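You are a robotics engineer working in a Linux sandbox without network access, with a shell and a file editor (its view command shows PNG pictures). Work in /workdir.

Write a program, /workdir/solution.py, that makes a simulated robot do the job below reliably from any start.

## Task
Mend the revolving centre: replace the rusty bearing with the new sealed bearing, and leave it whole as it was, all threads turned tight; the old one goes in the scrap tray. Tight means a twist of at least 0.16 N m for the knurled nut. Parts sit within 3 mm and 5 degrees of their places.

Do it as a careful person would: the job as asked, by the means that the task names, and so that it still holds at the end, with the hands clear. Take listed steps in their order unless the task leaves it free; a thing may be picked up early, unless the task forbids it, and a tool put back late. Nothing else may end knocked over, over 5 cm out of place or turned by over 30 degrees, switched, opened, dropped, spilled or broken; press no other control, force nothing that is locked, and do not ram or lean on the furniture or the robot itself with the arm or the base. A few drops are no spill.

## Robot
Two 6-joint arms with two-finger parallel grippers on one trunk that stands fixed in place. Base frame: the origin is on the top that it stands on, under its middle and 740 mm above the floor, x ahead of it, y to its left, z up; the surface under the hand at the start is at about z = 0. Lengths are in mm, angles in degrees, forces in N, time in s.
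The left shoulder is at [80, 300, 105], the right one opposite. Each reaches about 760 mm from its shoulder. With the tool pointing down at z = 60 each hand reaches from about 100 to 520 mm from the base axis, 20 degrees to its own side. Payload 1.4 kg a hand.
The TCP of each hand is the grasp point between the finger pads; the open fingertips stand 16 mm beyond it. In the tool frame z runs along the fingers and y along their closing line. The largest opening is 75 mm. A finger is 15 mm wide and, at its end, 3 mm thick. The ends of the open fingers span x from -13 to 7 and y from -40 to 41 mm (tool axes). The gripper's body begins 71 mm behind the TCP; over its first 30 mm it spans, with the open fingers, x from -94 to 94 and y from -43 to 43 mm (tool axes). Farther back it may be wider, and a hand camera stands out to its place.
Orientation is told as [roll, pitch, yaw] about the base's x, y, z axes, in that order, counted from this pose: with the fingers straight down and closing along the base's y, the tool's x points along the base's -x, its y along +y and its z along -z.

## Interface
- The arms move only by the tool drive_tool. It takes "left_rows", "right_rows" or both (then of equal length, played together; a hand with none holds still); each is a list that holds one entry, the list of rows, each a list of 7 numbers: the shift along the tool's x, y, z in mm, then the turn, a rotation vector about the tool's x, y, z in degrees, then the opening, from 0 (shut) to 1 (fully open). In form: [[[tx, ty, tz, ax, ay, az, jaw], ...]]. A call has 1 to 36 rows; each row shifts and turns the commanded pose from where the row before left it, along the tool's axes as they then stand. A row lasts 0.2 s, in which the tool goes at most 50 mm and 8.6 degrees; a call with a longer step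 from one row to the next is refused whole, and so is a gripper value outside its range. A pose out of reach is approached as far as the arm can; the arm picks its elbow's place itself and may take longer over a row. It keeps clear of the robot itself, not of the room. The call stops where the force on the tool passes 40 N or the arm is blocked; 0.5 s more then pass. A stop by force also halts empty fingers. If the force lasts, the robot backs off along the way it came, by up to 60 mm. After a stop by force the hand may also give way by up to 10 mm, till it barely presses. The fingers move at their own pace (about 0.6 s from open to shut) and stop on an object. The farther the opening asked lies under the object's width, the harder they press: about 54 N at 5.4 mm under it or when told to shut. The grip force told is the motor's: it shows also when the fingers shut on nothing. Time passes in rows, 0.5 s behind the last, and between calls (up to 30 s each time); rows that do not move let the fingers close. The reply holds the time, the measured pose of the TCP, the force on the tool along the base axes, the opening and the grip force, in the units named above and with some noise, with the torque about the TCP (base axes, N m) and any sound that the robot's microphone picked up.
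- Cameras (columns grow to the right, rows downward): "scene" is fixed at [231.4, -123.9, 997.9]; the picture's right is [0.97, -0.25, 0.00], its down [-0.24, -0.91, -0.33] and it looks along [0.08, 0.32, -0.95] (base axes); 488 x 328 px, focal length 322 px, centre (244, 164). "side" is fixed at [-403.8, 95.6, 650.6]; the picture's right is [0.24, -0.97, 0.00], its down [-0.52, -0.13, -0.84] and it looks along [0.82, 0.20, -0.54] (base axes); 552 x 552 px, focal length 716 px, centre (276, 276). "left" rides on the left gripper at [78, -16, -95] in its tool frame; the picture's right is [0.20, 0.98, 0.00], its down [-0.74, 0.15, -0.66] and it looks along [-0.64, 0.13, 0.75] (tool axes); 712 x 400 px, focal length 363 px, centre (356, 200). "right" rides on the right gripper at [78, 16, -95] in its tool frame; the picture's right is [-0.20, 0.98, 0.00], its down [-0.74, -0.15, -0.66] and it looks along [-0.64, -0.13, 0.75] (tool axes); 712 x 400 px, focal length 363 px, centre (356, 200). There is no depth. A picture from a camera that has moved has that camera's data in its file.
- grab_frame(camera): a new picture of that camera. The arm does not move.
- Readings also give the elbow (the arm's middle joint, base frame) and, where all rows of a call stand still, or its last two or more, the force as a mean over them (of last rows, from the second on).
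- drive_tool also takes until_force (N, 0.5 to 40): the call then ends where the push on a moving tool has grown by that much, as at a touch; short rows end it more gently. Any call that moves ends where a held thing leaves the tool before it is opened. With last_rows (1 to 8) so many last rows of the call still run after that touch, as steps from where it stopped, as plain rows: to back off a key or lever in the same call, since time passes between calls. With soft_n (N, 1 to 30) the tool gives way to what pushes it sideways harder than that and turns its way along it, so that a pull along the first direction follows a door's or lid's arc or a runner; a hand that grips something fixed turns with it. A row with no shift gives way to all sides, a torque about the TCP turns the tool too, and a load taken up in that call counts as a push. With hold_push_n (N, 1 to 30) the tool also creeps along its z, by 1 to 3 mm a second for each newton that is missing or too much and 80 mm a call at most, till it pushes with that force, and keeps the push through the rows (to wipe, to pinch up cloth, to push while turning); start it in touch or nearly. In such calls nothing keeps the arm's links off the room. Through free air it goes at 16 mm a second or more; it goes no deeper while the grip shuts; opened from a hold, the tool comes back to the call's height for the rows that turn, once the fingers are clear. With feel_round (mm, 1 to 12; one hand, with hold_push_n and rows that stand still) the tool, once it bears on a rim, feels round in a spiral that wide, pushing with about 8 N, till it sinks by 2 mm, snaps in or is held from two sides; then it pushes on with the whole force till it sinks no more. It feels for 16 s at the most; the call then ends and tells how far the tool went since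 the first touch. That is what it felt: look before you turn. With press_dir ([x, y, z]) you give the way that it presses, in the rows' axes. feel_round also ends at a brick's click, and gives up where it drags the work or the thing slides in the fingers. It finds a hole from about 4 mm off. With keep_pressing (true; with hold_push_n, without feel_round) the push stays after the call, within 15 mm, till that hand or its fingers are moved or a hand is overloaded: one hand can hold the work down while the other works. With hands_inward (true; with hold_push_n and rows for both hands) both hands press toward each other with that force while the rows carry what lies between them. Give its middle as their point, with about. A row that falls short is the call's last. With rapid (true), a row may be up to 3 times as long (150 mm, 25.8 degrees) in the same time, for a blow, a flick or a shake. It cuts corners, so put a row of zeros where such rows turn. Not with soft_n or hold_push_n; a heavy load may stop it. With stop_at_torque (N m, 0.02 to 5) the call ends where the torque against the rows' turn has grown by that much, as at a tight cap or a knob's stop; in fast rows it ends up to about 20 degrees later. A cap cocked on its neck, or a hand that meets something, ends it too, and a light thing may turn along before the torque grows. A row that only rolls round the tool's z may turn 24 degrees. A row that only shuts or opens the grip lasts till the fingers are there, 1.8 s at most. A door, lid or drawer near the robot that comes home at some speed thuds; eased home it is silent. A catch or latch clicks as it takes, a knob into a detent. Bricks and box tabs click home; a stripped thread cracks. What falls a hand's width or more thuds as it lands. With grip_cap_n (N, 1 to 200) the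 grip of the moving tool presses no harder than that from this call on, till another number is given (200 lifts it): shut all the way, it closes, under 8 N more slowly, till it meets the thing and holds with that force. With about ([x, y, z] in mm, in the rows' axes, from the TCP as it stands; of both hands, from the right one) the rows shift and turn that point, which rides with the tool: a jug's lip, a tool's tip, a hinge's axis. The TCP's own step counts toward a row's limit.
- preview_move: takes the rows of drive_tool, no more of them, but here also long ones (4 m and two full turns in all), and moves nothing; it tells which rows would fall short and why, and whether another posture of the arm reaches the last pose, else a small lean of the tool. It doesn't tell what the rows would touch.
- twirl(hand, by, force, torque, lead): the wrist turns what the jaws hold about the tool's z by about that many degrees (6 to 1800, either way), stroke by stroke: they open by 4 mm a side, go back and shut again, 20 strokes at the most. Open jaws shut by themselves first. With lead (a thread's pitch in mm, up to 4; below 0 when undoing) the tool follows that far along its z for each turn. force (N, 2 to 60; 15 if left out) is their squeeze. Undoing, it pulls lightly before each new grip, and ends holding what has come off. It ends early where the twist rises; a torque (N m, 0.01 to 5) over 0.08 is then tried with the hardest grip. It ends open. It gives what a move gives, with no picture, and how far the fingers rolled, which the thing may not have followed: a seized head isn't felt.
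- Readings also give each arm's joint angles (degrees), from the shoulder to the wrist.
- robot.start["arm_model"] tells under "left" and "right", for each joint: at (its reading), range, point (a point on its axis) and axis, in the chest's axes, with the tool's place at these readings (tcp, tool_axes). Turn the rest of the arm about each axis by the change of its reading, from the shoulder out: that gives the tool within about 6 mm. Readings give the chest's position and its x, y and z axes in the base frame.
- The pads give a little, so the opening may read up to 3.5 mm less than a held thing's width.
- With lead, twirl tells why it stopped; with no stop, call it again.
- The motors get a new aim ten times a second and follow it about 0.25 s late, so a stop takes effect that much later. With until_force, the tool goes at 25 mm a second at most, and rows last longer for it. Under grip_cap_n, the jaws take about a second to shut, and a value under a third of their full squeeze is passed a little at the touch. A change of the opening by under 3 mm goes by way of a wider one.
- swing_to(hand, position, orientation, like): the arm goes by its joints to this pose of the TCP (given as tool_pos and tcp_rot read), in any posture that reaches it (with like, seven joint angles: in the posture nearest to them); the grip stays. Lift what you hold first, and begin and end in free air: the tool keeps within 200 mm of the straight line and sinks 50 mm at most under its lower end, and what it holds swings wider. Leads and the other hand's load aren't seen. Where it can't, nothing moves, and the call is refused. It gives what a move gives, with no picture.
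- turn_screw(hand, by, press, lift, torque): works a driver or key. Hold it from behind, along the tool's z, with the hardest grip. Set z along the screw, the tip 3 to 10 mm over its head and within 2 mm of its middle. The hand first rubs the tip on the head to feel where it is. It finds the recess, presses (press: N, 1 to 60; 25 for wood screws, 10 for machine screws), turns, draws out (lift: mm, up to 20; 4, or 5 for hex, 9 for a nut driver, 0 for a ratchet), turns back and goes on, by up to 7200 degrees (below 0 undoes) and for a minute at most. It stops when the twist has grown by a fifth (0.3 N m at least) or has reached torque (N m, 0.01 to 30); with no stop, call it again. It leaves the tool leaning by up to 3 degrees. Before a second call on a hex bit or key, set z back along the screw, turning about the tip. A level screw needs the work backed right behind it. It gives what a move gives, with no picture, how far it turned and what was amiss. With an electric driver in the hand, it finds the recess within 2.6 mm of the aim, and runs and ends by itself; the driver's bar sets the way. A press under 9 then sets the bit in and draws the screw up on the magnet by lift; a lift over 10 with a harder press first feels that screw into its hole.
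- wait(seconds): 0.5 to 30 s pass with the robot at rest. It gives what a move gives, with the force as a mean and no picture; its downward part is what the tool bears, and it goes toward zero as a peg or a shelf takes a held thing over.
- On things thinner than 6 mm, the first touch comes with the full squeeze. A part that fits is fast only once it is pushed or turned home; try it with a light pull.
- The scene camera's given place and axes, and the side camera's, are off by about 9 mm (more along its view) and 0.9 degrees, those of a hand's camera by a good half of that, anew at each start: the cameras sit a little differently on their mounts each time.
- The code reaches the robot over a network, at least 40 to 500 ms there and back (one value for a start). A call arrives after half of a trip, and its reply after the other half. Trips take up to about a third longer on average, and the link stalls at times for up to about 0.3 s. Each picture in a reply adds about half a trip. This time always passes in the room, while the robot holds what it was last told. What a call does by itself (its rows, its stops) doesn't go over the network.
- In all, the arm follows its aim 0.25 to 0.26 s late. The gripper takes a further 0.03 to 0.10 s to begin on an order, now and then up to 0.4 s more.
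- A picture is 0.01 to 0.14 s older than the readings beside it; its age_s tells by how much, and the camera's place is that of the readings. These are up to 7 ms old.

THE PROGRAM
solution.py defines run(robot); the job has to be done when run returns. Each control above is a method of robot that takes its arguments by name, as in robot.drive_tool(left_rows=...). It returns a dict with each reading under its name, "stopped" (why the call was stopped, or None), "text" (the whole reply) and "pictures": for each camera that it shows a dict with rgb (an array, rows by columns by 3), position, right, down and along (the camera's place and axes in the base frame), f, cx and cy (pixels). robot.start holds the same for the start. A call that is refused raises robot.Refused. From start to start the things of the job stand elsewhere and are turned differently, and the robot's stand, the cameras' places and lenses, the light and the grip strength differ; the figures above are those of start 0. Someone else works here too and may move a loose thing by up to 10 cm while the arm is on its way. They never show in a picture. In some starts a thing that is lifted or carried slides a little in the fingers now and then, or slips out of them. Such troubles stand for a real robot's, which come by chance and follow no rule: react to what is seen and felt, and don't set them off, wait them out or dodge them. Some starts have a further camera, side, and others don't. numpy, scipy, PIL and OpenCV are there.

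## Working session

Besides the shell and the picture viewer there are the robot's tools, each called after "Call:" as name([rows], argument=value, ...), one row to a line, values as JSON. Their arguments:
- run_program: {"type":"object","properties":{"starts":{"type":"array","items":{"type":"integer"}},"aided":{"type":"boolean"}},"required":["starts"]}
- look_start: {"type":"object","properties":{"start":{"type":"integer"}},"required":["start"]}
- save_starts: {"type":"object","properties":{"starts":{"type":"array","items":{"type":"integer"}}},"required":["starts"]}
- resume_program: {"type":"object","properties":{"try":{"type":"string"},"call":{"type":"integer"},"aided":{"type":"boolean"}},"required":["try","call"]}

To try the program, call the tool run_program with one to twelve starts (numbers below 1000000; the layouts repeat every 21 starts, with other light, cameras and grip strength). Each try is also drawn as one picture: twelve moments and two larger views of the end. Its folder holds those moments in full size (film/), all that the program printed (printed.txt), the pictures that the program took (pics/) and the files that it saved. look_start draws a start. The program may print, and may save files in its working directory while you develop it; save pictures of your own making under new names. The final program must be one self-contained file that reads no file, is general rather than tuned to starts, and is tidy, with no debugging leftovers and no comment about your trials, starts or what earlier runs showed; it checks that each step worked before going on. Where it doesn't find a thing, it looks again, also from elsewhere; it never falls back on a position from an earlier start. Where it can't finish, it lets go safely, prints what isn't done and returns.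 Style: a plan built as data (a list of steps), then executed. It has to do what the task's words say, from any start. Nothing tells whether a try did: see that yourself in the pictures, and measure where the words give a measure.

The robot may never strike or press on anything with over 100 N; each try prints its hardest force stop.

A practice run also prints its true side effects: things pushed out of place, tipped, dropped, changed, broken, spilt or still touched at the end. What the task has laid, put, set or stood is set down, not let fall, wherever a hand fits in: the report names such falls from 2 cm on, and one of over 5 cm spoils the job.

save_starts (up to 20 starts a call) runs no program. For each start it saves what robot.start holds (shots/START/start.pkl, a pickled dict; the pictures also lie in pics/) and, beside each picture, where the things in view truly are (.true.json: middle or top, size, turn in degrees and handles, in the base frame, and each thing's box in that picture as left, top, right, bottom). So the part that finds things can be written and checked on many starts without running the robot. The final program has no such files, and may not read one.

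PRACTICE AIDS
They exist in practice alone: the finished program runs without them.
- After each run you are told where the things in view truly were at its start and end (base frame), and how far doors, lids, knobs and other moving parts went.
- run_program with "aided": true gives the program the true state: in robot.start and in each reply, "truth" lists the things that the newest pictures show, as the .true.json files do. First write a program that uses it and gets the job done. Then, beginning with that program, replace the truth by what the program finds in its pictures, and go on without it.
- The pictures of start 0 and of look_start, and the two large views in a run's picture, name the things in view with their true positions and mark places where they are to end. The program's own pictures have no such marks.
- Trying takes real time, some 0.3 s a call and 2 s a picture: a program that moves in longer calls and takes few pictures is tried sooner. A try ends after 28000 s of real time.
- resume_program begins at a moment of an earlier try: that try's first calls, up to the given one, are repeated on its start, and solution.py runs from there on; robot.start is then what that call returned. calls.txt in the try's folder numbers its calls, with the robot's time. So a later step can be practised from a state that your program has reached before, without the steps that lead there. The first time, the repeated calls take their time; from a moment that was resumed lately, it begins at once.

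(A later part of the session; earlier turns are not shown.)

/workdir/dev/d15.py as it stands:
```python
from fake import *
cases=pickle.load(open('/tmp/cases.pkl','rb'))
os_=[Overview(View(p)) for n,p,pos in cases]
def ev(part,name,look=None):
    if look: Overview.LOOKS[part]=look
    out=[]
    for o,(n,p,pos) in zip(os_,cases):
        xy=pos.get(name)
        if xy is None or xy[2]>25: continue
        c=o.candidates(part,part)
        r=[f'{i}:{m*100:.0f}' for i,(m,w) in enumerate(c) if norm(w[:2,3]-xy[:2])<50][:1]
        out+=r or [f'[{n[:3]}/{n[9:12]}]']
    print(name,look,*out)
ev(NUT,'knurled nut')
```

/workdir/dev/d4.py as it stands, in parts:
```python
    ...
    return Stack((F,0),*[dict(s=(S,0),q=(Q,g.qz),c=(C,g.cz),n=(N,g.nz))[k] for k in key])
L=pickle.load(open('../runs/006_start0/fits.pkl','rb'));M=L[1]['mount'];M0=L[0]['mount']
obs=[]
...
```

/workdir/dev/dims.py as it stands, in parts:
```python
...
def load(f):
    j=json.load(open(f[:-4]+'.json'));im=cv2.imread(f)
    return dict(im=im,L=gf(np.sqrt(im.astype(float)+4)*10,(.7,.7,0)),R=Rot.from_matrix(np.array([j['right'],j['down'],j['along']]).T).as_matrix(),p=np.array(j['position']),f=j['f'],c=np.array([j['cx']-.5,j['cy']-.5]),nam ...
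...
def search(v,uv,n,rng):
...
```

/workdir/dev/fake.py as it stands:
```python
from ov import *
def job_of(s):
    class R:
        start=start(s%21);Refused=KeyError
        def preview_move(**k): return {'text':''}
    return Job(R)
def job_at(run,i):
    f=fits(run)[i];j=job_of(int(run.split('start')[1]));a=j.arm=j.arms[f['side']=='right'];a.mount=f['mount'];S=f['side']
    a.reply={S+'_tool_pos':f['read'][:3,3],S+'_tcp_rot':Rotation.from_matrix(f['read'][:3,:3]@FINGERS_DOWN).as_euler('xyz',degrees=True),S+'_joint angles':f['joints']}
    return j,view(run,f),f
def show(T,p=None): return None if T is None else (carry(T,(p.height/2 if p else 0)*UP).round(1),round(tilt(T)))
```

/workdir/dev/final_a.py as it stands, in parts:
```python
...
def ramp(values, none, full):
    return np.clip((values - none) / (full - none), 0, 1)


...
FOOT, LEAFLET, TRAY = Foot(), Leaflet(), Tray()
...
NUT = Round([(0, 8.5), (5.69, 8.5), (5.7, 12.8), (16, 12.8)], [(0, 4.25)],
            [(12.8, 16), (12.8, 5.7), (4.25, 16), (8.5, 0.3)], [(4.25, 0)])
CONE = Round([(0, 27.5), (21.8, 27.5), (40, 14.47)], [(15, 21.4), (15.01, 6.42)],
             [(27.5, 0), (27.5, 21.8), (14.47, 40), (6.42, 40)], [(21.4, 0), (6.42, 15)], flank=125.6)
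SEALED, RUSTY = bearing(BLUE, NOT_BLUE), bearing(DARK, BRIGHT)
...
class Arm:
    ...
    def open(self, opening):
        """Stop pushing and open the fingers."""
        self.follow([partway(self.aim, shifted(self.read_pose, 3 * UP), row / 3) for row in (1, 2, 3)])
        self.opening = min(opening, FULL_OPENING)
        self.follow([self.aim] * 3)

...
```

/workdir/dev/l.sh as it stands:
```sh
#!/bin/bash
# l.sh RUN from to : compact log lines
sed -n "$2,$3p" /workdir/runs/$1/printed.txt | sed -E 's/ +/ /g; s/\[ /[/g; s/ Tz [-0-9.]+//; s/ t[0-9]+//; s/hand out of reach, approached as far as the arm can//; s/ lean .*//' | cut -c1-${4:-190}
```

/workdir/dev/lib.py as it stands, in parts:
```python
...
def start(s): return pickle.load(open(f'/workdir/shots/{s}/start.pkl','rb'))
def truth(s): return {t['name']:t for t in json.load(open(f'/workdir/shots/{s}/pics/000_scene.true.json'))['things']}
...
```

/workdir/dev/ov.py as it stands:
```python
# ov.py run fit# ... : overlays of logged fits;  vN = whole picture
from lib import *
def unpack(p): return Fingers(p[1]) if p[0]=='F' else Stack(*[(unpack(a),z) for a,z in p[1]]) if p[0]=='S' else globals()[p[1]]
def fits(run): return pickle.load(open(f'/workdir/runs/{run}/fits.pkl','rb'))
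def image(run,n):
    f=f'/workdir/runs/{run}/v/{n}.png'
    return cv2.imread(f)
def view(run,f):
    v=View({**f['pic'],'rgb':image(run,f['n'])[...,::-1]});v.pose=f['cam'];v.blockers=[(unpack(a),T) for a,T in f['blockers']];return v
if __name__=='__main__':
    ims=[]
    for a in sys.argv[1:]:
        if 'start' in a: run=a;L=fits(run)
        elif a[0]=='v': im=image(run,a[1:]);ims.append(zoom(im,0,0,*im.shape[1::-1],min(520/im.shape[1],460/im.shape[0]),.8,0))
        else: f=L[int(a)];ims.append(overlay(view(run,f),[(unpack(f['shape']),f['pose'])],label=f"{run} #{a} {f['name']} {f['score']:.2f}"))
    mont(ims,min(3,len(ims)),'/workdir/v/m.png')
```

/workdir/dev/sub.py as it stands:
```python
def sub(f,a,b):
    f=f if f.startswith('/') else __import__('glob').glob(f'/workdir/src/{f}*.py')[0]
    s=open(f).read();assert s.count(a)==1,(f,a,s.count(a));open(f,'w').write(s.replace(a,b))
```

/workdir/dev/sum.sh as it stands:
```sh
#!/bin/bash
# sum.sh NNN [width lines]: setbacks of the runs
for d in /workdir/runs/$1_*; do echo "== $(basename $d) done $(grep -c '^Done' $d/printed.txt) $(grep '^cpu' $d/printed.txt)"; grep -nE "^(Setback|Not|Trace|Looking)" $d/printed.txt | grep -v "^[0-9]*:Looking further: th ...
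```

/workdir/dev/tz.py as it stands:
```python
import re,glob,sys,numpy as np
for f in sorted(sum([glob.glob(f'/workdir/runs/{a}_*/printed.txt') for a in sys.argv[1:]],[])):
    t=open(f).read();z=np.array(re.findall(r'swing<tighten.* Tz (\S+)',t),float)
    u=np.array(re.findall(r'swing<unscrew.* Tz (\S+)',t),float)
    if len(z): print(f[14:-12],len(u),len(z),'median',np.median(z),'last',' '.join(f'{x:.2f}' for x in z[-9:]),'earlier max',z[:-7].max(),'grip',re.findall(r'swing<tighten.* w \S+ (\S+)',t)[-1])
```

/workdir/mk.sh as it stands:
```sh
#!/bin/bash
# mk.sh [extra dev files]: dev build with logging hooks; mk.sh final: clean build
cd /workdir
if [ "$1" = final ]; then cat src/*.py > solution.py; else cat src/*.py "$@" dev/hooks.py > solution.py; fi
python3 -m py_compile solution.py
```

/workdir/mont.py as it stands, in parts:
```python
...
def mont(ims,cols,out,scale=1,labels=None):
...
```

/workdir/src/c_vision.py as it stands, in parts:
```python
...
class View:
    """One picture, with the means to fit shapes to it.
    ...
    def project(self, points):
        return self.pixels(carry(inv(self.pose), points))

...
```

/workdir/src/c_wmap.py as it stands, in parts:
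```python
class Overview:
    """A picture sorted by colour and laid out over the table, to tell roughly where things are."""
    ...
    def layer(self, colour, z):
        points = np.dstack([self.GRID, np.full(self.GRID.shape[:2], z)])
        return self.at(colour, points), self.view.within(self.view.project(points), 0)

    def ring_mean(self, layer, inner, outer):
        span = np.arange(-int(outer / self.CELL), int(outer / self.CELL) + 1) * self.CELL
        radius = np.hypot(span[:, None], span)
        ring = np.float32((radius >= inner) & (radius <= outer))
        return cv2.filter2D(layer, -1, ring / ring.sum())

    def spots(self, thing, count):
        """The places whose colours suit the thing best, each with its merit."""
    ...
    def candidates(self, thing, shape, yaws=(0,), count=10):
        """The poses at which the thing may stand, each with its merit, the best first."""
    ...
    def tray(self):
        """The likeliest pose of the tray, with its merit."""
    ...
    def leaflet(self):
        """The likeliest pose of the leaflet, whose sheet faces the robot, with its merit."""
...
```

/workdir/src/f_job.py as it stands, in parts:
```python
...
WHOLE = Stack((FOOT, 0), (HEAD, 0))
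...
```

View /workdir/v/m.png

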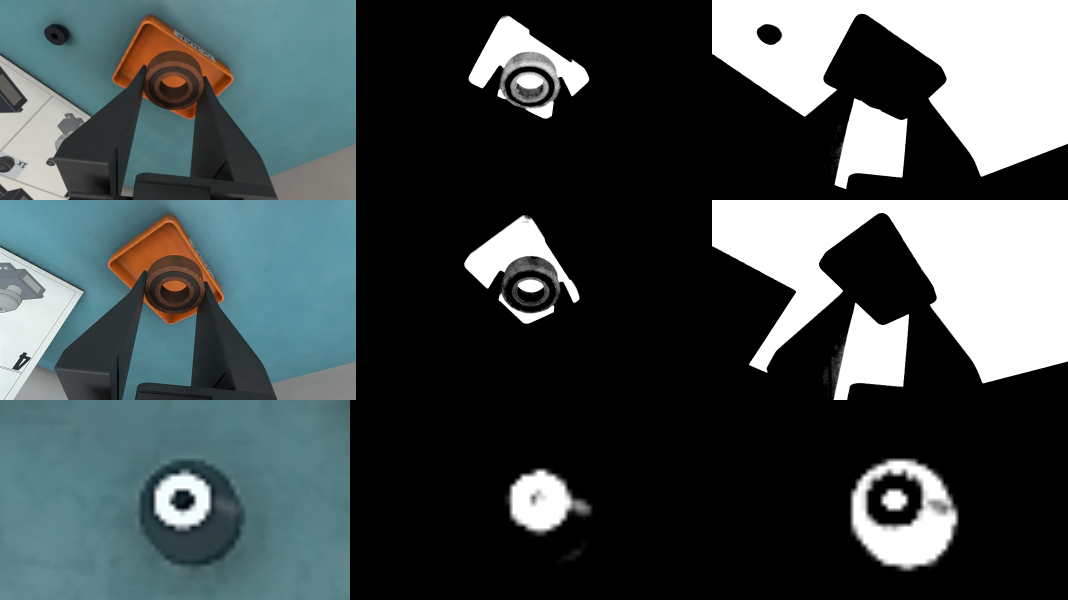

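```bash
cd /workdir/dev && grep -E "  tray v[0-9]{2,} +\(0\.(0|1|2[0-4])" ../runs/02[2-8]*/printed.txt | sed 's/..\/runs\///; s/printed.txt: *//' ; python3 - <<'EOF'
from sub import sub
sub('c_w','''    # Each thing's colour, the height at which it shows, its inner and outer radius, and where table follows.
    LOOKS = {FOOT: ("dark", 35, 0, 36, 68), NUT: ("thing", 12, 0, 11, 20), CONE: ("thing", 26, 0, 23, 38),
             SEALED: ("steel", 16, 12, 20, 27), RUSTY: ("rust", 12, 10, 19, 29)}
''','''    # The height at which each thing shows, its inner and outer radius, where table follows, and its colours.
    LOOKS = {FOOT: (35, 0, 36, 68, "dark"), SEALED: (16, 12, 20, 27, "steel"), RUSTY: (12, 10, 19, 29, "rust"),
             NUT: (12, 0, 11, 20, "thing", "glossy"), CONE: (26, 0, 23, 38, "thing", "glossy")}
''')
sub('c_w','''        other = (1 - table) * (1 - orange)
''','''        other, shade = (1 - table) * (1 - orange), ramp(light, -0.15, -0.4)
''')
sub('c_w','''ramp(light, 0.5, 0.2), ramp(light, -0.15, -0.4)),
''','''ramp(light, 0.5, 0.2), shade),
                        "glossy": np.maximum(1 - table, shade),
''')
sub('c_w','''        colour, z, inner, outer, clear = self.LOOKS[thing]
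        (own, shown), (table, _) = self.layer(colour, z), self.layer("table", z)
        merit = shown * self.ring_mean(own, inner, outer) * self.ring_mean(table, clear, clear + 10)
''','''        z, inner, outer, clear, *colours = self.LOOKS[thing]
        table, shown = self.layer("table", z)
        merit = shown * np.max([self.ring_mean(own, inner, outer) * self.ring_mean(table * (1 - own), clear, clear + 10)
                                for own, _ in (self.layer(colour, z) for colour in colours)], axis=0)
''')
sub('c_w','self.LOOKS[thing][4]','self.LOOKS[thing][3]')
sub('c_w','yaws=(0,), count=10','yaws=(0,), count=16')
EOF
cd .. && ./mk.sh && cd dev && python3 - <<'EOF'
from fake import *
c=pickle.load(open('/tmp/cases.pkl','rb'));c.append(('029_start100',pic('/workdir/runs/029_start100/pics/286_scene.png'),{'cone head':(150,-75,20)}));pickle.dump(c,open('/tmp/cases.pkl','wb'))
EOF
echo "ev(CONE,'cone head');ev(SEALED,'sealed bearing')" >> d15.py; python3 d15.py; ls; 
```

```text
022_start21/tray v34  (0.21 [408. 318.   0.]@48)
024_start5/tray v34  (0.23 [291. 495.   0.]@78)
025_start21/tray v34  (0.22 [408. 318.   0.]@48)
027_start42/tray v34  (0.19 [408. 318.   0.]@48)
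027_start42/tray v36  (0.24 [405. 315.   0.]@48)
027_start48/tray v34  (0.21 [276. 528.   0.]@90)
027_start48/tray v36  (0.22 [279. 528.   0.]@90)
028_start63/tray v34  (0.21 [408. 318.   0.]@48)
028_start63/tray v36  (0.23 [405. 315.   0.]@48)
knurled nut None 0:76 0:82 0:77 0:77 0:76 0:85 0:76 0:75 0:74 0:75 0:58 0:76 0:68 0:78 0:70 0:60 0:73 0:81 0:68 0:71 0:51 0:52 3:37 0:74 0:71 0:55 0:76 0:53 0:62 0:78 0:72 0:69 0:82 0:73 0:80 0:81 0:72 0:61 0:83 0:79 0:73 1:56 0:64 0:71 0:84 0:73
cone head None 0:89 0:87 0:90 0:90 0:88 0:93 0:86 0:86 0:91 0:76 0:89 0:58 0:62 0:81 0:87 0:80 0:88 0:57 0:92 0:90 0:90 0:83 0:59 0:67 0:82 0:58 0:91 0:91 0:58 0:60 0:78 0:85 0:60 0:70 0:89 0:50 0:64 0:87 0:91 0:94 0:88
sealed bearing None 0:93 0:66 0:48 0:71 0:87 0:62 0:86 0:91 0:41 0:41 0:94 0:83 0:79 [025/27] 1:21 0:75 1:35 0:84 [027/48] [028/76] 0:41
common.py
d1.py
d10.py
d11.py
d12.py
d13.py
d14.py
d15.py
d16.py
d17.py
d18.py
d2.py
d3.py
d4.py
d5.py
d6.py
d7.py
d8.py
d9.py
dims.py
e1.py
e10.py
e11.py
e2.py
e3.py
e4.py
e5.py
e6.py
e7.py
e8.py
e9.py
fake.py
final_a.py
hooks.py
kin.py
l.sh
layout.py
lib.py
model.py
odd.py
ov.py
p.py
slides.py
sub.py
sum.sh
tz.py
tz2.py
```

```bash
cd /workdir/dev && python3 - <<'EOF'
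from sub import sub
sub('f_','''            if merit > 0.22:
                self.places[TRAY] = found''','''            if merit > 0.1:
                self.places[TRAY] = found''')
EOF
cd .. && ./mk.sh && cat > dev/margins.py <<'EOF'
import glob,re,collections,sys
H=collections.defaultdict(list)
for d in sorted(glob.glob(f'/workdir/runs/{sys.argv[1]}_start*')):
    L=[l for l in open(d+'/printed.txt').read().split('\n') if l and 'TRUE' not in l]+['']*3;tag=d[14:17]+'/'+d[23:]
    for i,l in enumerate(L):
        if 'scenario' in l and len(sys.argv)>2: break
        m=re.search(r'fit#(\d+) v\d+ (\w+) (\S+) ([\d.]+) g \[(.*?)\]',l)
        if m and not any(x.startswith(('Setback','Looking')) for x in L[i+1:i+5]) and len(m[5].split())!=7: H[m[2],m[3]].append((float(m[4]),tag+'#'+m[1]))
        m=re.search(r'leaflet v\d+ +\(([\d.]+)',l)
        if m: H['leaflet',''].append((float(m[1]),tag))
        if 'bare v' in l: H['bare',''].append(('True' in l,tag))
for k in sorted(H): v=sorted(H[k]);print(*k,len(v),*[f'{a}({b})' for a,b in v[:4]],'| 5%',v[len(v)//20][0],'med',v[len(v)//2][0])
EOF
python3 dev/margins.py '02[2378]'; cat > dev/d19.py <<'EOF'
from fake import *
import glob
for s in sorted(int(d.split('/')[-1]) for d in glob.glob('/workdir/shots/*')):
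    if s<int(sys.argv[1]): continue
    o=Overview(View(start(s)['pictures']['scene']));t=truth(s);out=[]
    for n,c in(('cone head',o.candidates(FOOT,WHOLE,range(-90,90,15),24)),('sealed bearing',o.candidates(SEALED,SEALED)),('scrap tray',[o.tray()]),('leaflet',[o.leaflet()])):
        out+=['-'] if n not in t else [f'{i}:{m*100:.0f}' for i,(m,w) in enumerate(c) if norm(w[:2,3]-t[n]['centre'][:2])<55][:1] or ['MISS']
    print(s,*out,end=' | ',flush=True)
EOF
cd dev; timeout 560 python3 d19.py 0
```

```text
bare  165 False(028/63) True(022/19) True(022/19) True(022/20) | 5% True med True
calibrate Fingers 46 0.76(027/53#80) 0.78(028/74#82) 0.8(027/48#69) 0.83(022/27#3) | 5% 0.8 med 0.87
find_centre FOOT 39 0.69(028/63#5) 0.71(022/21#5) 0.71(027/47#5) 0.73(022/20#5) | 5% 0.71 med 0.8
leaflet  117 0.33(028/65) 0.33(028/65) 0.36(023/33) 0.36(023/33) | 5% 0.41 med 0.64
leaflet LEAFLET 117 0.33(028/65#0) 0.33(028/65#1) 0.36(023/33#0) 0.36(023/33#1) | 5% 0.41 med 0.64
see CONE 60 0.64(022/20#43) 0.66(022/25#45) 0.67(022/20#41) 0.68(022/20#45) | 5% 0.68 med 0.78
see NUT 464 0.56(022/20#107) 0.58(022/20#111) 0.59(022/20#109) 0.59(022/25#34) | 5% 0.63 med 0.72
see RUSTY 45 0.69(022/19#54) 0.7(023/45#54) 0.71(022/25#54) 0.73(022/20#54) | 5% 0.71 med 0.77
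see SEALED 15 0.61(022/20#69) 0.63(022/22#75) 0.65(022/19#74) 0.65(022/30#69) | 5% 0.61 med 0.67
sight CONE 176 0.68(028/67#61) 0.71(027/49#61) 0.72(022/20#72) 0.72(022/21#74) | 5% 0.74 med 0.84
sight CONE+NUT 39 0.7(022/20#4) 0.72(028/71#4) 0.74(028/74#4) 0.76(022/25#4) | 5% 0.72 med 0.83
sight FOOT+CONE+NUT 39 0.76(022/20#6) 0.78(028/67#6) 0.78(028/74#6) 0.79(022/25#6) | 5% 0.78 med 0.84
sight FOOT+SPINDLE 279 0.67(027/49#51) 0.68(027/49#53) 0.68(027/49#76) 0.69(022/24#75) | 5% 0.71 med 0.8
sight FOOT+SPINDLE+RUSTY 117 0.62(023/45#42) 0.62(027/49#42) 0.63(023/45#40) 0.63(023/45#44) | 5% 0.66 med 0.79
sight FOOT+SPINDLE+RUSTY+CONE 585 0.63(027/49#33) 0.64(027/45#13) 0.64(027/49#17) 0.65(027/45#19) | 5% 0.7 med 0.82
sight FOOT+SPINDLE+SEALED 127 0.61(023/45#88) 0.63(023/45#87) 0.63(027/49#132) 0.64(027/49#131) | 5% 0.7 med 0.81
sight FOOT+SPINDLE+SEALED+CONE 420 0.3(022/25#98) 0.63(022/24#106) 0.63(022/25#103) 0.63(027/49#144) | 5% 0.72 med 0.82
sight NUT 156 0.6(028/73#85) 0.6(028/76#93) 0.64(022/30#85) 0.64(028/72#106) | 5% 0.66 med 0.76
sight RUSTY 52 0.73(022/19#58) 0.73(028/74#57) 0.74(028/71#57) 0.75(023/45#57) | 5% 0.74 med 0.82
sight SEALED 186 0.53(027/47#61) 0.56(027/47#59) 0.58(028/66#65) 0.59(028/71#61) | 5% 0.64 med 0.8
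sight_on_spindle CONE 85 0.67(028/74#43) 0.68(028/67#45) 0.69(027/49#41) 0.69(028/74#45) | 5% 0.7 med 0.78
sight_on_spindle NUT 433 0.56(027/49#22) 0.58(027/49#32) 0.58(028/75#24) 0.58(028/75#8) | 5% 0.63 med 0.72
sight_on_spindle RUSTY 76 0.68(027/45#54) 0.69(027/42#54) 0.71(028/77#54) 0.72(027/43#54) | 5% 0.72 med 0.77
sight_on_spindle SEALED 19 0.62(028/71#69) 0.64(028/76#77) 0.65(028/67#76) 0.65(028/77#92) | 5% 0.62 med 0.68
view CONE 329 0.2(027/43#99) 0.2(027/46#137) 0.21(027/43#106) 0.22(027/46#138) | 5% 0.37 med 0.77
view NUT 188 0.57(023/45#100) 0.58(028/77#115) 0.59(022/20#96) 0.59(022/25#96) | 5% 0.61 med 0.7
view RUSTY 83 0.71(022/22#55) 0.71(027/45#56) 0.71(028/71#55) 0.72(022/20#55) | 5% 0.72 med 0.81
view SEALED 146 0.55(028/77#62) 0.57(022/20#66) 0.59(028/71#66) 0.59(028/77#75) | 5% 0.63 med 0.74
0 0:67 0:58 0:72 0:56 | 1 0:57 0:87 0:75 0:83 | 2 0:68 0:92 0:53 0:52 | 3 0:66 0:90 0:83 0:61 | 4 0:70 0:39 0:57 0:64 | 5 0:66 0:38 0:82 0:46 | 6 0:55 0:40 0:58 0:56 | 7 0:69 0:92 0:60 0:54 | 8 0:68 0:67 0:86 0:69 | 9 0:75 0:49 0:75 0:61 | 10 0:64 0:89 0:48 0:57 | 11 0:75 0:69 0:72 0:68 | 12 0:50 1:22 0:84 0:70 | 13 0:68 0:73 0:56 0:59 | 14 0:60 0:93 0:83 0:51 | 15 0:58 0:91 0:52 0:89 | 16 0:64 0:43 0:82 0:68 | 17 0:68 0:75 0:30 0:59 | 18 0:73 0:58 0:14 0:64 | 19 0:69 0:92 0:79 0:44 | 20 0:55 0:70 0:75 0:75 | 21 0:68 0:90 0:45 0:57 | 22 0:57 0:67 0:39 0:65 | 23 0:77 0:91 0:69 0:55 | 24 0:71 0:79 0:82 0:62 | 25 0:66 0:83 0:83 0:66 | 26 0:70 0:91 0:51 0:48 | 27 0:60 0:34 0:72 0:56 | 28 0:63 0:82 0:65 0:57 | 29 0:69 0:88 0:85 0:73 | 30 0:64 0:50 0:78 0:55 | 31 0:57 0:79 0:38 0:66 | 32 0:70 0:89 0:88 0:60 | 33 0:62 0:81 0:85 0:36 | 34 0:79 0:94 0:35 0:72 | 35 0:61 0:90 0:72 0:64 | 36 0:71 0:60 0:14 0:71 | 37 0:65 0:73 0:84 0:69 | 38 0:66 0:85 0:45 0:56 | 39 0:64 0:49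 0:63 0:75 | 
```

Call:
save_starts(starts=[200,201,202,203,204,205,206,207,208,209,210,211,212,213,214,215,216,217,218,219])

```text
shots/200: start.pkl, pics/000_scene.true.json, pics/000_right.true.json, pics/000_left.true.json, pics/000_side.true.json
shots/201: start.pkl, pics/000_scene.true.json, pics/000_right.true.json, pics/000_left.true.json, pics/000_side.true.json
shots/202: start.pkl, pics/000_scene.true.json, pics/000_right.true.json, pics/000_left.true.json, pics/000_side.true.json
shots/203: start.pkl, pics/000_scene.true.json, pics/000_right.true.json, pics/000_left.true.json, pics/000_side.true.json
shots/204: start.pkl, pics/000_scene.true.json, pics/000_right.true.json, pics/000_left.true.json, pics/000_side.true.json
shots/205: start.pkl, pics/000_scene.true.json, pics/000_right.true.json, pics/000_left.true.json, pics/000_side.true.json
shots/206: start.pkl, pics/000_scene.true.json, pics/000_right.true.json, pics/000_left.true.json, pics/000_side.true.json
shots/207: start.pkl, pics/000_scene.true.json, pics/000_right.true.json, pics/000_left.true.json, pics/000_side.true.json
shots/208: start.pkl, pics/000_scene.true.json, pics/000_right.true.json, pics/000_left.true.json, pics/000_side.true.json
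shots/209: start.pkl, pics/000_scene.true.json, pics/000_right.true.json, pics/000_left.true.json, pics/000_side.true.json
shots/210: start.pkl, pics/000_scene.true.json, pics/000_right.true.json, pics/000_left.true.json, pics/000_side.true.json
shots/211: start.pkl, pics/000_scene.true.json, pics/000_right.true.json, pics/000_left.true.json, pics/000_side.true.json
shots/212: start.pkl, pics/000_scene.true.json, pics/000_right.true.json, pics/000_left.true.json, pics/000_side.true.json
shots/213: start.pkl, pics/000_scene.true.json, pics/000_right.true.json, pics/000_left.true.json, pics/000_side.true.json
shots/214: start.pkl, pics/000_scene.true.json, pics/000_right.true.json, pics/000_left.true.json, pics/000_side.true.json
shots/215: start.pkl, pics/000_scene.true.json, pics/000_right.true.json, pics/000_left.true.json, pics/000_side.true.json
shots/216: start.pkl, pics/000_scene.true.json, pics/000_right.true.json, pics/000_left.true.json, pics/000_side.true.json
shots/217: start.pkl, pics/000_scene.true.json, pics/000_right.true.json, pics/000_left.true.json, pics/000_side.true.json
shots/218: start.pkl, pics/000_scene.true.json, pics/000_right.true.json, pics/000_left.true.json, pics/000_side.true.json
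shots/219: start.pkl, pics/000_scene.true.json, pics/000_right.true.json, pics/000_left.true.json, pics/000_side.true.json
```

```bash
cd /workdir/dev && cat > d20.py <<'EOF'
from fake import *
ims=[]
for s in map(int,sys.argv[1:]):
    p=start(s)['pictures']['scene'];v=View(p);o=Overview(v);xy=truth(s)['sealed bearing']['centre']
    sp=[round(m,2) for m,x in o.spots(SEALED,16) if norm(x-xy[:2])<50][:1]
    c=[round(float(m),2) for m,w in o.candidates(SEALED,SEALED) if norm(w[:2,3]-xy[:2])<50][:1]
    im=cv2.getRectSubPix(np.ascontiguousarray(p['rgb'][...,::-1]),(44,44),tuple(map(float,v.project(xy))));im=cv2.resize(im,None,fx=3.5,fy=3.5,interpolation=cv2.INTER_CUBIC)
    cv2.putText(im,f'{s} {sp} {c}',(2,12),0,.4,(0,255,255));ims.append(im)
mont(ims,8,'/workdir/v/m.png')
EOF
python3 d20.py 4 5 6 9 12 16 27 39; timeout 500 python3 d19.py 200
```

```text
200 0:75 0:84 0:61 0:65 | 201 0:43 0:15 0:79 0:55 | 202 0:55 0:86 0:21 0:72 | 203 0:72 0:88 0:69 0:64 | 204 0:75 0:92 0:11 0:75 | 205 0:53 0:91 0:87 0:73 | 206 0:59 0:87 0:56 0:54 | 207 0:57 0:90 0:67 0:74 | 208 0:43 0:74 0:86 0:54 | 209 0:47 0:47 0:63 0:66 | 210 0:73 0:91 0:44 0:58 | 211 0:58 0:93 0:77 0:60 | 212 0:74 0:90 0:62 0:60 | 213 0:73 0:85 0:67 0:80 | 214 0:76 0:39 0:79 0:55 | 215 0:71 0:92 0:54 0:45 | 216 0:51 0:51 0:83 0:70 | 217 0:68 0:93 0:49 0:66 | 218 0:65 0:68 0:86 0:77 | 219 0:69 0:46 0:87 0:53 | 
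```

View /workdir/v/m.png

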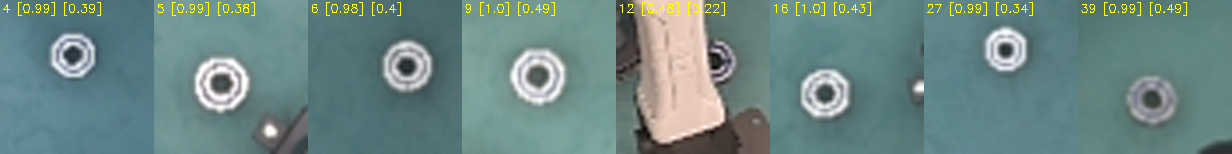

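```bash
cd /workdir/dev && python3 - <<'EOF'
from sub import sub
sub('c_w','found.append((fit.score * merit ** 0.5,','found.append((max(fit.score, merit - 0.5) * merit ** 0.5,')
EOF
cd .. && ./mk.sh; cd dev; python3 d15.py
```

```text
knurled nut None 0:76 0:82 0:77 0:77 0:76 0:85 0:76 0:75 0:74 0:75 0:58 0:76 0:68 0:78 0:70 0:60 0:73 0:81 0:68 0:71 0:51 0:52 3:37 0:74 0:71 0:55 0:76 0:53 0:62 0:78 0:72 0:69 0:82 0:73 0:80 0:81 0:72 0:61 0:83 0:79 0:73 1:56 0:64 0:71 0:84 0:73
cone head None 0:89 0:87 0:90 0:90 0:88 0:93 0:86 0:86 0:91 0:76 0:89 0:58 0:62 0:81 0:87 0:80 0:88 0:57 0:92 0:90 0:90 0:83 0:59 0:67 0:82 0:58 0:91 0:91 0:58 0:60 0:78 0:85 0:60 0:70 0:89 0:50 0:64 0:87 0:91 0:94 0:88
sealed bearing None 0:93 0:66 0:50 0:71 0:87 0:62 0:86 0:91 0:49 0:48 0:94 0:83 0:79 [025/27] 1:21 0:75 1:35 0:84 [027/48] [028/76] 0:41
```

Call:
run_program(starts=[112,113,114,115,116,117,118,119,120,121,122,123], aided=true)

```text
start 112: the program ran to its end; ended at 1162 s after 557 calls; force stops 0; side effects: none; picture: runs/031_start112/film.png
truly, at the start (base frame, mm): sealed bearing middle [244.0, 167.0, 8.0], turned 41.0 degrees; cone head middle [364.0, 202.0, 79.0], turned -135.0 degrees; knurled nut middle [364.0, 202.0, 108.0], turned -135.0 degrees; scrap top [506.0, 325.0, 4.0], turned -122.0 degrees; scrap tray middle [506.0, 325.0, 15.0], turned -122.0 degrees; leaflet middle [622.0, 69.0, 133.0], turned -145.0 degrees
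truly, at the end (base frame, mm): sealed bearing middle [364.0, 202.0, 66.0], turned 45.0 degrees; cone head middle [364.0, 202.0, 79.0], turned -172.0 degrees; knurled nut middle [364.0, 202.0, 108.0], turned 62.0 degrees; rusty bearing middle [517.0, 322.0, 12.0], turned -115.0 degrees; scrap top [506.0, 325.0, 4.0], turned -122.0 degrees

start 113: the program ran to its end; ended at 1190 s after 492 calls; force stops 0; side effects: none; picture: runs/031_start113/film.png
truly, at the start (base frame, mm): sealed bearing middle [87.0, 52.0, 8.0], turned -157.0 degrees; cone head middle [265.0, 250.0, 79.0], turned -90.0 degrees; knurled nut middle [265.0, 250.0, 108.0], turned -90.0 degrees; scrap top [151.0, 469.0, 4.0], turned -78.0 degrees; leaflet middle [553.0, 243.0, 133.0], turned -87.0 degrees; scrap tray middle [151.0, 469.0, 15.0], turned -78.0 degrees
truly, at the end (base frame, mm): sealed bearing middle [265.0, 250.0, 66.0], turned -157.0 degrees; cone head middle [265.0, 250.0, 79.0], turned -90.0 degrees; knurled nut middle [265.0, 250.0, 108.0], turned 51.0 degrees; rusty bearing middle [159.0, 471.0, 12.0], turned -15.0 degrees; scrap top [152.0, 469.0, 4.0], turned -78.0 degrees; scrap tray middle [152.0, 469.0, 15.0], turned -78.0 degrees

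start 114: the program ran to its end; ended at 1217 s after 509 calls; force stops 0; side effects: none; picture: runs/031_start114/film.png
truly, at the start (base frame, mm): sealed bearing middle [124.0, 56.0, 8.0], turned 125.0 degrees; cone head middle [215.0, 300.0, 79.0], turned -90.0 degrees; knurled nut middle [215.0, 300.0, 108.0], turned -90.0 degrees; scrap top [201.0, 588.0, 4.0], turned -80.0 degrees; leaflet middle [449.0, 311.0, 133.0], turned -92.0 degrees; scrap tray middle [201.0, 588.0, 15.0], turned -80.0 degrees
truly, at the end (base frame, mm): sealed bearing middle [215.0, 300.0, 66.0], turned -160.0 degrees; cone head middle [215.0, 300.0, 79.0], turned -88.0 degrees; knurled nut middle [215.0, 300.0, 108.0], turned 65.0 degrees; rusty bearing middle [205.0, 594.0, 12.0], turned -27.0 degrees; scrap top [201.0, 588.0, 4.0], turned -80.0 degrees; scrap tray middle [201.0, 588.0, 15.0], turned -80.0 degrees; leaflet middle [449.0, 311.0, 133.0], turned -92.0 degrees; red tape gun middle [189.0, -906.0, 29.0], turned 10.0 degrees

start 115: the program ran to its end; ended at 1136 s after 489 calls; force stops 0; side effects: none; picture: runs/031_start115/film.png
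truly, at the start (base frame, mm): sealed bearing middle [333.0, 234.0, 8.0], turned 91.0 degrees; cone head middle [265.0, 300.0, 79.0], turned -90.0 degrees; knurled nut middle [265.0, 300.0, 108.0], turned -90.0 degrees; scrap top [293.0, 503.0, 4.0], turned -124.0 degrees; leaflet middle [533.0, 311.0, 133.0], turned -87.0 degrees; scrap tray middle [293.0, 503.0, 15.0], turned -124.0 degrees
truly, at the end (base frame, mm): sealed bearing middle [265.0, 300.0, 66.0], turned -137.0 degrees; cone head middle [265.0, 300.0, 79.0], turned -90.0 degrees; knurled nut middle [265.0, 300.0, 108.0], turned 53.0 degrees; rusty bearing middle [298.0, 504.0, 12.0], turned -49.0 degrees; scrap top [293.0, 503.0, 4.0], turned -124.0 degrees; scrap tray middle [293.0, 503.0, 15.0], turned -124.0 degrees; red tape gun middle [239.0, -906.0, 29.0], turned 10.0 degrees

start 116: the program ran to its end; ended at 1250 s after 520 calls; force stops 0; side effects: none; picture: runs/031_start116/film.png
truly, at the start (base frame, mm): sealed bearing middle [170.0, 200.0, 8.0], turned 52.0 degrees; cone head middle [265.0, 250.0, 79.0], turned -90.0 degrees; knurled nut middle [265.0, 250.0, 108.0], turned -90.0 degrees; scrap top [152.0, 483.0, 4.0], turned -94.0 degrees; leaflet middle [566.0, 256.0, 133.0], turned -84.0 degrees; scrap tray middle [152.0, 483.0, 15.0], turned -94.0 degrees
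truly, at the end (base frame, mm): sealed bearing middle [265.0, 250.0, 66.0], turned 152.0 degrees; cone head middle [265.0, 250.0, 79.0], turned -90.0 degrees; knurled nut middle [265.0, 250.0, 108.0], turned 54.0 degrees; rusty bearing middle [148.0, 483.0, 12.0], turned -11.0 degrees; scrap top [147.0, 485.0, 4.0], turned -94.0 degrees; scrap tray middle [147.0, 485.0, 15.0], turned -94.0 degrees

start 117: the program ran to its end; ended at 1572 s after 784 calls; force stops 0; side effects: none; picture: runs/031_start117/film.png
truly, at the start (base frame, mm): sealed bearing middle [149.0, 217.0, 8.0], turned 159.0 degrees; cone head middle [215.0, 300.0, 79.0], turned -90.0 degrees; knurled nut middle [215.0, 300.0, 108.0], turned -90.0 degrees; scrap top [267.0, 547.0, 4.0], turned -60.0 degrees; leaflet middle [484.0, 408.0, 133.0], turned -94.0 degrees; scrap tray middle [267.0, 547.0, 15.0], turned -60.0 degrees
truly, at the end (base frame, mm): sealed bearing middle [215.0, 300.0, 66.0], turned -113.0 degrees; cone head middle [215.0, 300.0, 79.0], turned -90.0 degrees; knurled nut middle [59.0, 214.0, 8.0], turned -162.0 degrees; rusty bearing middle [269.0, 550.0, 12.0], turned -42.0 degrees; scrap top [265.0, 548.0, 4.0], turned -60.0 degrees; scrap tray middle [265.0, 548.0, 15.0], turned -60.0 degrees; leaflet middle [484.0, 408.0, 133.0], turned -94.0 degrees; red tape gun middle [189.0, -906.0, 29.0], turned 10.0 degrees

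start 118: the program ran to its end; ended at 1227 s after 530 calls; force stops 0; side effects: none; picture: runs/031_start118/film.png
truly, at the start (base frame, mm): sealed bearing middle [196.0, 122.0, 8.0], turned -56.0 degrees; cone head middle [293.0, 131.0, 79.0], turned -135.0 degrees; knurled nut middle [293.0, 131.0, 108.0], turned -135.0 degrees; scrap top [534.0, 289.0, 4.0], turned -140.0 degrees; scrap tray middle [534.0, 289.0, 15.0], turned -140.0 degrees; leaflet middle [547.0, -21.0, 133.0], turned -147.0 degrees
truly, at the end (base frame, mm): sealed bearing middle [293.0, 131.0, 66.0], turned 42.0 degrees; cone head middle [293.0, 131.0, 79.0], turned -134.0 degrees; knurled nut middle [293.0, 131.0, 108.0], turned 15.0 degrees; rusty bearing middle [541.0, 291.0, 12.0], turned -149.0 degrees; scrap top [534.0, 289.0, 4.0], turned -140.0 degrees

start 119: the program ran to its end; ended at 1221 s after 541 calls; force stops 0; side effects: none; picture: runs/031_start119/film.png
truly, at the start (base frame, mm): sealed bearing middle [335.0, 0.0, 8.0], turned -134.0 degrees; cone head middle [265.0, 250.0, 79.0], turned -90.0 degrees; knurled nut middle [265.0, 250.0, 108.0], turned -90.0 degrees; scrap top [288.0, 488.0, 4.0], turned -72.0 degrees; leaflet middle [518.0, 157.0, 133.0], turned -80.0 degrees; scrap tray middle [288.0, 488.0, 15.0], turned -72.0 degrees
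truly, at the end (base frame, mm): sealed bearing middle [265.0, 250.0, 66.0], turned -101.0 degrees; cone head middle [265.0, 250.0, 79.0], turned -91.0 degrees; knurled nut middle [265.0, 250.0, 108.0], turned 67.0 degrees; rusty bearing middle [290.0, 493.0, 12.0], turned -77.0 degrees; scrap top [288.0, 488.0, 4.0], turned -72.0 degrees; scrap tray middle [288.0, 488.0, 15.0], turned -72.0 degrees

start 120: the program ran to its end; ended at 1145 s after 510 calls; force stops 0; side effects: none; picture: runs/031_start120/film.png
truly, at the start (base frame, mm): sealed bearing middle [188.0, 92.0, 8.0], turned 134.0 degrees; cone head middle [293.0, 131.0, 79.0], turned -135.0 degrees; knurled nut middle [293.0, 131.0, 108.0], turned -135.0 degrees; scrap top [436.0, 339.0, 4.0], turned -105.0 degrees; scrap tray middle [436.0, 339.0, 15.0], turned -105.0 degrees; leaflet middle [424.0, -85.0, 133.0], turned -156.0 degrees
truly, at the end (base frame, mm): sealed bearing middle [294.0, 131.0, 66.0], turned 178.0 degrees; cone head middle [294.0, 131.0, 79.0], turned -136.0 degrees; knurled nut middle [293.0, 131.0, 108.0], turned 23.0 degrees; rusty bearing middle [441.0, 340.0, 12.0], turned -90.0 degrees; scrap top [435.0, 339.0, 4.0], turned -105.0 degrees; scrap tray middle [435.0, 339.0, 15.0], turned -105.0 degrees

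start 121: the program ran to its end; ended at 1076 s after 478 calls; force stops 0; side effects: none; picture: runs/031_start121/film.png
truly, at the start (base frame, mm): sealed bearing middle [242.0, 65.0, 8.0], turned 35.0 degrees; cone head middle [265.0, 200.0, 79.0], turned -90.0 degrees; knurled nut middle [265.0, 200.0, 108.0], turned -90.0 degrees; scrap top [302.0, 455.0, 4.0], turned -83.0 degrees; leaflet middle [550.0, 243.0, 133.0], turned -103.0 degrees; scrap tray middle [302.0, 455.0, 15.0], turned -83.0 degrees
truly, at the end (base frame, mm): sealed bearing middle [265.0, 200.0, 66.0], turned 61.0 degrees; cone head middle [265.0, 200.0, 79.0], turned -91.0 degrees; knurled nut middle [265.0, 200.0, 108.0], turned 68.0 degrees; rusty bearing middle [301.0, 464.0, 12.0], turned -29.0 degrees; scrap top [300.0, 457.0, 4.0], turned -83.0 degrees; scrap tray middle [300.0, 457.0, 15.0], turned -83.0 degrees

start 122: the program ran to its end; ended at 1127 s after 510 calls; force stops 0; side effects: none; picture: runs/031_start122/film.png
truly, at the start (base frame, mm): sealed bearing middle [345.0, 202.0, 8.0], turned 143.0 degrees; cone head middle [265.0, 300.0, 79.0], turned -90.0 degrees; knurled nut middle [265.0, 300.0, 108.0], turned -90.0 degrees; scrap top [307.0, 539.0, 4.0], turned -60.0 degrees; leaflet middle [529.0, 248.0, 133.0], turned -87.0 degrees; scrap tray middle [307.0, 539.0, 15.0], turned -60.0 degrees
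truly, at the end (base frame, mm): sealed bearing middle [265.0, 300.0, 66.0], turned 142.0 degrees; cone head middle [265.0, 300.0, 79.0], turned -83.0 degrees; knurled nut middle [265.0, 300.0, 108.0], turned 56.0 degrees; rusty bearing middle [310.0, 541.0, 12.0], turned -46.0 degrees; scrap top [307.0, 539.0, 4.0], turned -60.0 degrees; scrap tray middle [307.0, 539.0, 15.0], turned -60.0 degrees; red tape gun middle [239.0, -906.0, 29.0], turned 10.0 degrees

start 123: the program ran to its end; ended at 1167 s after 520 calls; force stops 0; side effects: none; picture: runs/031_start123/film.png
truly, at the start (base frame, mm): sealed bearing middle [95.0, 125.0, 8.0], turned 173.0 degrees; cone head middle [265.0, 250.0, 79.0], turned -90.0 degrees; knurled nut middle [265.0, 250.0, 108.0], turned -90.0 degrees; scrap top [214.0, 405.0, 4.0], turned -114.0 degrees; leaflet middle [544.0, 340.0, 133.0], turned -80.0 degrees; scrap tray middle [214.0, 405.0, 15.0], turned -114.0 degrees
truly, at the end (base frame, mm): sealed bearing middle [265.0, 250.0, 66.0], turned -141.0 degrees; cone head middle [265.0, 250.0, 79.0], turned -82.0 degrees; knurled nut middle [265.0, 250.0, 108.0], turned 54.0 degrees; rusty bearing middle [219.0, 406.0, 12.0], turned -41.0 degrees; scrap top [214.0, 405.0, 4.0], turned -114.0 degrees; scrap tray middle [214.0, 405.0, 15.0], turned -114.0 degrees
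```

```bash
cd /workdir; dev/sum.sh 031 90 5; python3 dev/tz.py 031 | cut -c5-120; grep -n "TRUE knurled\|free_spot" runs/031_start117/printed.txt | tail -6; cat > dev/moves.py <<'EOF'
import glob,re
for d in sorted(glob.glob('/workdir/runs/0[1-9]*_start*')):
    if d[14:17] in('024','025','027','028'): continue
    pos={};grip=set()
    for l in open(d+'/printed.txt'):
        if 'shut<' in l: grip={n for n in pos}
        m=re.search(r'TRUE (.*?) \[(.*?)\] (\d+)',l)
        if m:
            p=eval(m[2]);q=pos.get(m[1]);pos[m[1]]=p
            if q and p[2]<25 and q[2]<25 and (dd:=((p[0]-q[0])**2+(p[1]-q[1])**2)**.5)>12: print(d[14:],m[1],q[:2],p[:2],round(dd),'r',round(((p[0]-60)**2+(p[1]-300)**2)**.5))
EOF
python3 dev/moves.py
```

```text
== 031_start112 done 10 cpu 146 views 87
1 338: fit the sealed b: the part catches on the spindle.
1 460: put the nut on i: the part isn't where it was.
== 031_start113 done 10 cpu 116 views 78
== 031_start114 done 10 cpu 125 views 83
1 235: lift the cone he: something lies under the part.
== 031_start115 done 10 cpu 127 views 85
1 285: fit the sealed b: the part isn't where it was.
== 031_start116 done 10 cpu 120 views 79
== 031_start117 done 7 cpu 1117 views 93
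2 479: put the nut on i: the part isn't where it was.
2 591: put the nut on i: there is no room for the hand.
2 644: put the nut on i: the arm falls short.
1 658:Not done: put the nut on its thread; turn the nut tight; check that the rusty bearing 
== 031_start118 done 10 cpu 147 views 83
1 400: put the cone hea: the part catches on the spindle.
== 031_start119 done 10 cpu 259 views 85
1 261: put the rusty be: the held thing left the tool; the commanded pose is now the measure
== 031_start120 done 10 cpu 109 views 78
== 031_start121 done 10 cpu 112 views 77
== 031_start122 done 10 cpu 121 views 82
1 350: put the cone hea: the part isn't where it was.
== 031_start123 done 10 cpu 128 views 86
1 355: put the cone hea: the part isn't where it was.
start112 13 107 median 0.07 last 0.21 0.18 0.21 0.26 0.21 0.37 0.33 0.35 0.48 earlier max 0.25 grip 41.1
start113 13 95 median 0.07 last 0.08 0.04 0.07 0.19 0.25 0.30 0.35 0.35 0.53 earlier max 0.12 grip 40.8
start114 13 94 median 0.05 last 0.04 0.05 0.04 0.05 0.12 0.21 0.32 0.32 0.59 earlier max 0.11 grip 42.5
start115 13 83 median 0.07 last 0.09 0.08 0.07 0.08 0.08 0.20 0.33 0.34 0.48 earlier max 0.11 grip 42.5
start116 13 94 median 0.06 last 0.04 0.10 0.06 0.06 0.16 0.22 0.30 0.41 0.48 earlier max 0.12 grip 45.5
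start118 13 95 median 0.07 last 0.09 0.05 0.07 0.13 0.19 0.33 0.32 0.37 0.49 earlier max 0.13 grip 42.8
start119 13 94 median 0.06 last 0.07 0.07 0.07 0.05 0.06 0.12 0.22 0.36 0.42 earlier max 0.12 grip 49.8
start120 13 94 median 0.07 last 0.10 0.05 0.06 0.06 0.19 0.27 0.44 0.37 0.49 earlier max 0.12 grip 43.2
start121 13 96 median 0.06 last 0.07 0.05 0.09 0.15 0.30 0.35 0.30 0.35 0.47 earlier max 0.12 grip 43.7
start122 13 94 median 0.06 last 0.04 0.07 0.07 0.10 0.15 0.25 0.36 0.39 0.60 earlier max 0.11 grip 40.2
start123 13 95 median 0.06 last 0.05 0.04 0.07 0.10 0.23 0.31 0.30 0.34 0.55 earlier max 0.1 grip 43.8
515:      TRUE knurled nut [219.0, 304.0, 141.0] 8 56.0
523:      TRUE knurled nut [217.0, 297.0, 126.0] 0 57.0
529:      TRUE knurled nut [215.0, 298.0, 125.0] 0 58.0
538:      TRUE knurled nut [216.0, 297.0, 118.0] 6 57.0
546:      TRUE knurled nut [199.0, 295.0, 112.0] 99 -76.0
554:      TRUE knurled nut [59.0, 214.0, 8.0] 0 -162.0
016_start13 cone head (243.0, -8.0) (189.0, 65.0) 91 r 268
016_start3 knurled nut (136.0, 50.0) (106.0, 133.0) 88 r 173
017_start11 sealed bearing (170.0, 200.0) (93.0, 256.0) 95 r 55
017_start15 sealed bearing (188.0, 92.0) (189.0, 145.0) 53 r 202
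017_start17 cone head (195.0, 161.0) (104.0, 147.0) 92 r 159
017_start2 cone head (273.0, 67.0) (335.0, 116.0) 79 r 331
017_start4 cone head (333.0, 112.0) (268.0, 138.0) 70 r 264
018_start11 sealed bearing (170.0, 200.0) (196.0, 194.0) 27 r 172
022_start22 sealed bearing (229.0, 244.0) (279.0, 270.0) 56 r 221
031_start112 knurled nut (272.0, 285.0) (353.0, 331.0) 93 r 295
031_start115 sealed bearing (333.0, 234.0) (409.0, 242.0) 76 r 354
031_start117 knurled nut (266.0, 159.0) (219.0, 204.0) 65 r 186
031_start122 cone head (196.0, 161.0) (103.0, 142.0) 95 r 164
031_start123 cone head (333.0, 120.0) (365.0, 45.0) 82 r 398
```

```bash
cd /workdir && dev/l.sh 031_start117 492 552 150 | grep -v "sight \[\|sight FOOT"; cd dev; python3 ov.py 031_start117 $(sed -n 523,550p ../runs/031_start117/printed.txt | grep -E "fit#.* (view|sight_on_spindle) NUT" | sed -E 's/.*fit#([0-9]+) .*/\1/' | head -4 | tail -3)
```

```text
 best_stance (-38.61 0)
 c454 l travel<look_at 5 [186.9 228.9 149.7] [-0.3 0.3 -28.9] F [-1. -1. -0.7] w 75.0 0.1 
 fit#102 v69 sight NUT 0.85 g [-0.2 -0.3 0.7 -0. 0. 0. ] 
 best_stance (-38.63 0)
 c458 l travel<pick_up 5 [218.7 212.3 150.3] [-0.7 3.6 -37.9] F [-1.3 2. -2.1] w 75.0 0.0 
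 c459 l settle<close_on 21 [224.5 209.5 70.8] [-0.6 3.4 -38.7] F [0.2 0.4 0.1] w 75.0 0.1 
 fit#103 v70 sight NUT 0.70 g [-0.2 -0.4 0.4 -0.1 -0. 0. ] 
 c461 l settle<close_on 18 [222.3 211.2 35.7] [-0.5 3.5 -38.8] F [-0.4 1.7 -0.1] w 75.0 0.0 
 fit#104 v71 sight NUT 0.69 g [-0.3 -0.5 0.5 -0.1 -0.2 0. ] 
 c463 l settle<close_on 17 [220.1 211.1 18. ] [-0.8 4.2 -38.8] F [-1.9 1.1 0.9] w 75.0 0.0 
 fit#105 v72 sight NUT 0.76 g [0.1 0. 0.2 0.4 0. 0. ] 
 c465 l settle<close_on 16 [220.6 210.9 17.9] [-0.8 4. -38.7] F [-1.1 0.7 0.2] w 75.0 0.1 
 c466 l settle<close_on 16 [220.9 211.1 17.7] [-0.3 3.8 -38.9] F [-1. 0. 2.4] w 75.0 0.1 
 c467 l settle<close_on 16 [220.9 211.2 17.6] [-0.5 3.9 -38.7] F [-1.3 1.1 3.1] w 75.0 0.0 
 c468 l shut<close_on 4 [223.3 209.4 17.2] [-0.5 3.2 -38.7] F [-1. -0.2 3. ] w 25.2 16.4 
 c469 l rise<pick_up 12 [226.5 206. 141.9] [-0.4 2.3 -38.8] F [-0.1 0.2 -3. ] w 25.2 16.4 
 c470 l rise<pick_up 1 [224.2 207.6 152.6] [-0.1 -0.3 -38.8] F [-0.1 1. -3.1] w 25.2 15.8 
 c471 l travel<mount 22 [217.6 301. 145.5] [-4.8 0.1 89. ] F [1.8 0.5 2.2] w 25.2 16.7 
 TRUE knurled nut [219.0, 304.0, 141.0] 8 56.0
 fit#106 v73 view NUT 0.69 g [0.1 0.7 0.7 0.4 0.1] held [0.3 0.3 20.8] [0.4 -0.1 -0. ]
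 held_offset [5.4 6.2 130.4]
 c473 l settle<mount 17 [216.9 293.4 128.7] [2. 1.1 90.2] F [0.2 0.7 -0.1] w 25.2 16.2 
 c474 l settle<mount 16 [215.8 293.9 131.7] [3.5 0.7 89.7] F [0.9 0.8 -0.3] w 25.2 16.1 
 c475 l settle<mount 16 [216.2 295.1 132.6] [3.4 0.4 90.2] F [1.4 -0.3 -0.3] w 25.2 16.2 
 TRUE knurled nut [217.0, 297.0, 126.0] 0 57.0
 fit#108 v74 view NUT 0.73 g [0.2 0.4 0.6 -0. -0. ] held [0.4 0.3 20.6] [-0. -0.5 0. ]
 held_offset [2. -0.6 115.8]
 c477 l settle<mount 16 [213.6 295.9 132.7] [4.1 0.7 90.4] F [-0.5 0. -1.3] w 25.2 16.2 
 TRUE knurled nut [215.0, 298.0, 125.0] 0 58.0
 fit#110 v75 view NUT 0.70 g [0.2 0.4 0.6 -0. -0. ] held [0.5 0.3 20.5] [-0. -0.4 0. ]
 held_offset [-0.6 0.5 115.6]
 c479 l ease<lower 5 [214.9 295.7 132.5] [3.8 0.7 90.1] F [-0.3 0.5 0.8] w 25.2 15.7 
 c480 l ease<lower 5 [214.8 295.1 125.7] [3.7 0.7 89.8] F [2.6 0.2 1.4] w 25.2 16.1 
 c481 l ease<lower 5 [215. 295.1 125.3] [3. 0.7 90. ] F [0.4 -0.3 5.1] w 25.2 15.9 
 c482 l ease<lower 5 [215.5 294.3 123.9] [2.8 1.1 90.1] F [-0.2 0.3 7.7] w 25.2 15.4 
 TRUE knurled nut [216.0, 297.0, 118.0] 6 57.0
 fit#112 v76 view NUT 0.66 g [0.2 0.1 0.1 -0.3 -0.7] held [0. 0.2 19.2] [-0.3 -3.6 0. ]
 held_offset [1.2 -1.7 108.6]
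 c484 l swing<mount 24 [214.6 301.6 125.8] [-2.7 7.7 -89.6] F [0.9 1.7 3.5] w 25.2 16.2 
 c485 l open<let_go 3 [214.2 303.2 126.5] [-2.9 8.1 -90.4] F [-1.3 0. -2.1] w 25.2 15.8 
 c486 l open<let_go 3 [214. 303. 127.] [-2.8 8.1 -90. ] F [-1.1 1.5 -2.6] w 45.5 0.0 
 TRUE knurled nut [199.0, 295.0, 112.0] 99 -76.0
 fit#115 v77 sight_on_spindle NUT 0.16 g [0. -0.6 -0.2 0. 0. ] 
 fit#116 v77 sight_on_spindle NUT 0.28 g [-0.3 -0.4 -0.9 0.4 -0.8] 
Setback in 'put the nut on its thread': the part isn't where it was.
 c488 l rise<look_at 2 [210.6 300.2 147.5] [4.2 7.6 -89.8] F [0. 0.9 -1.8] w 45.5 0.1 {'heard': 'thud'}
```

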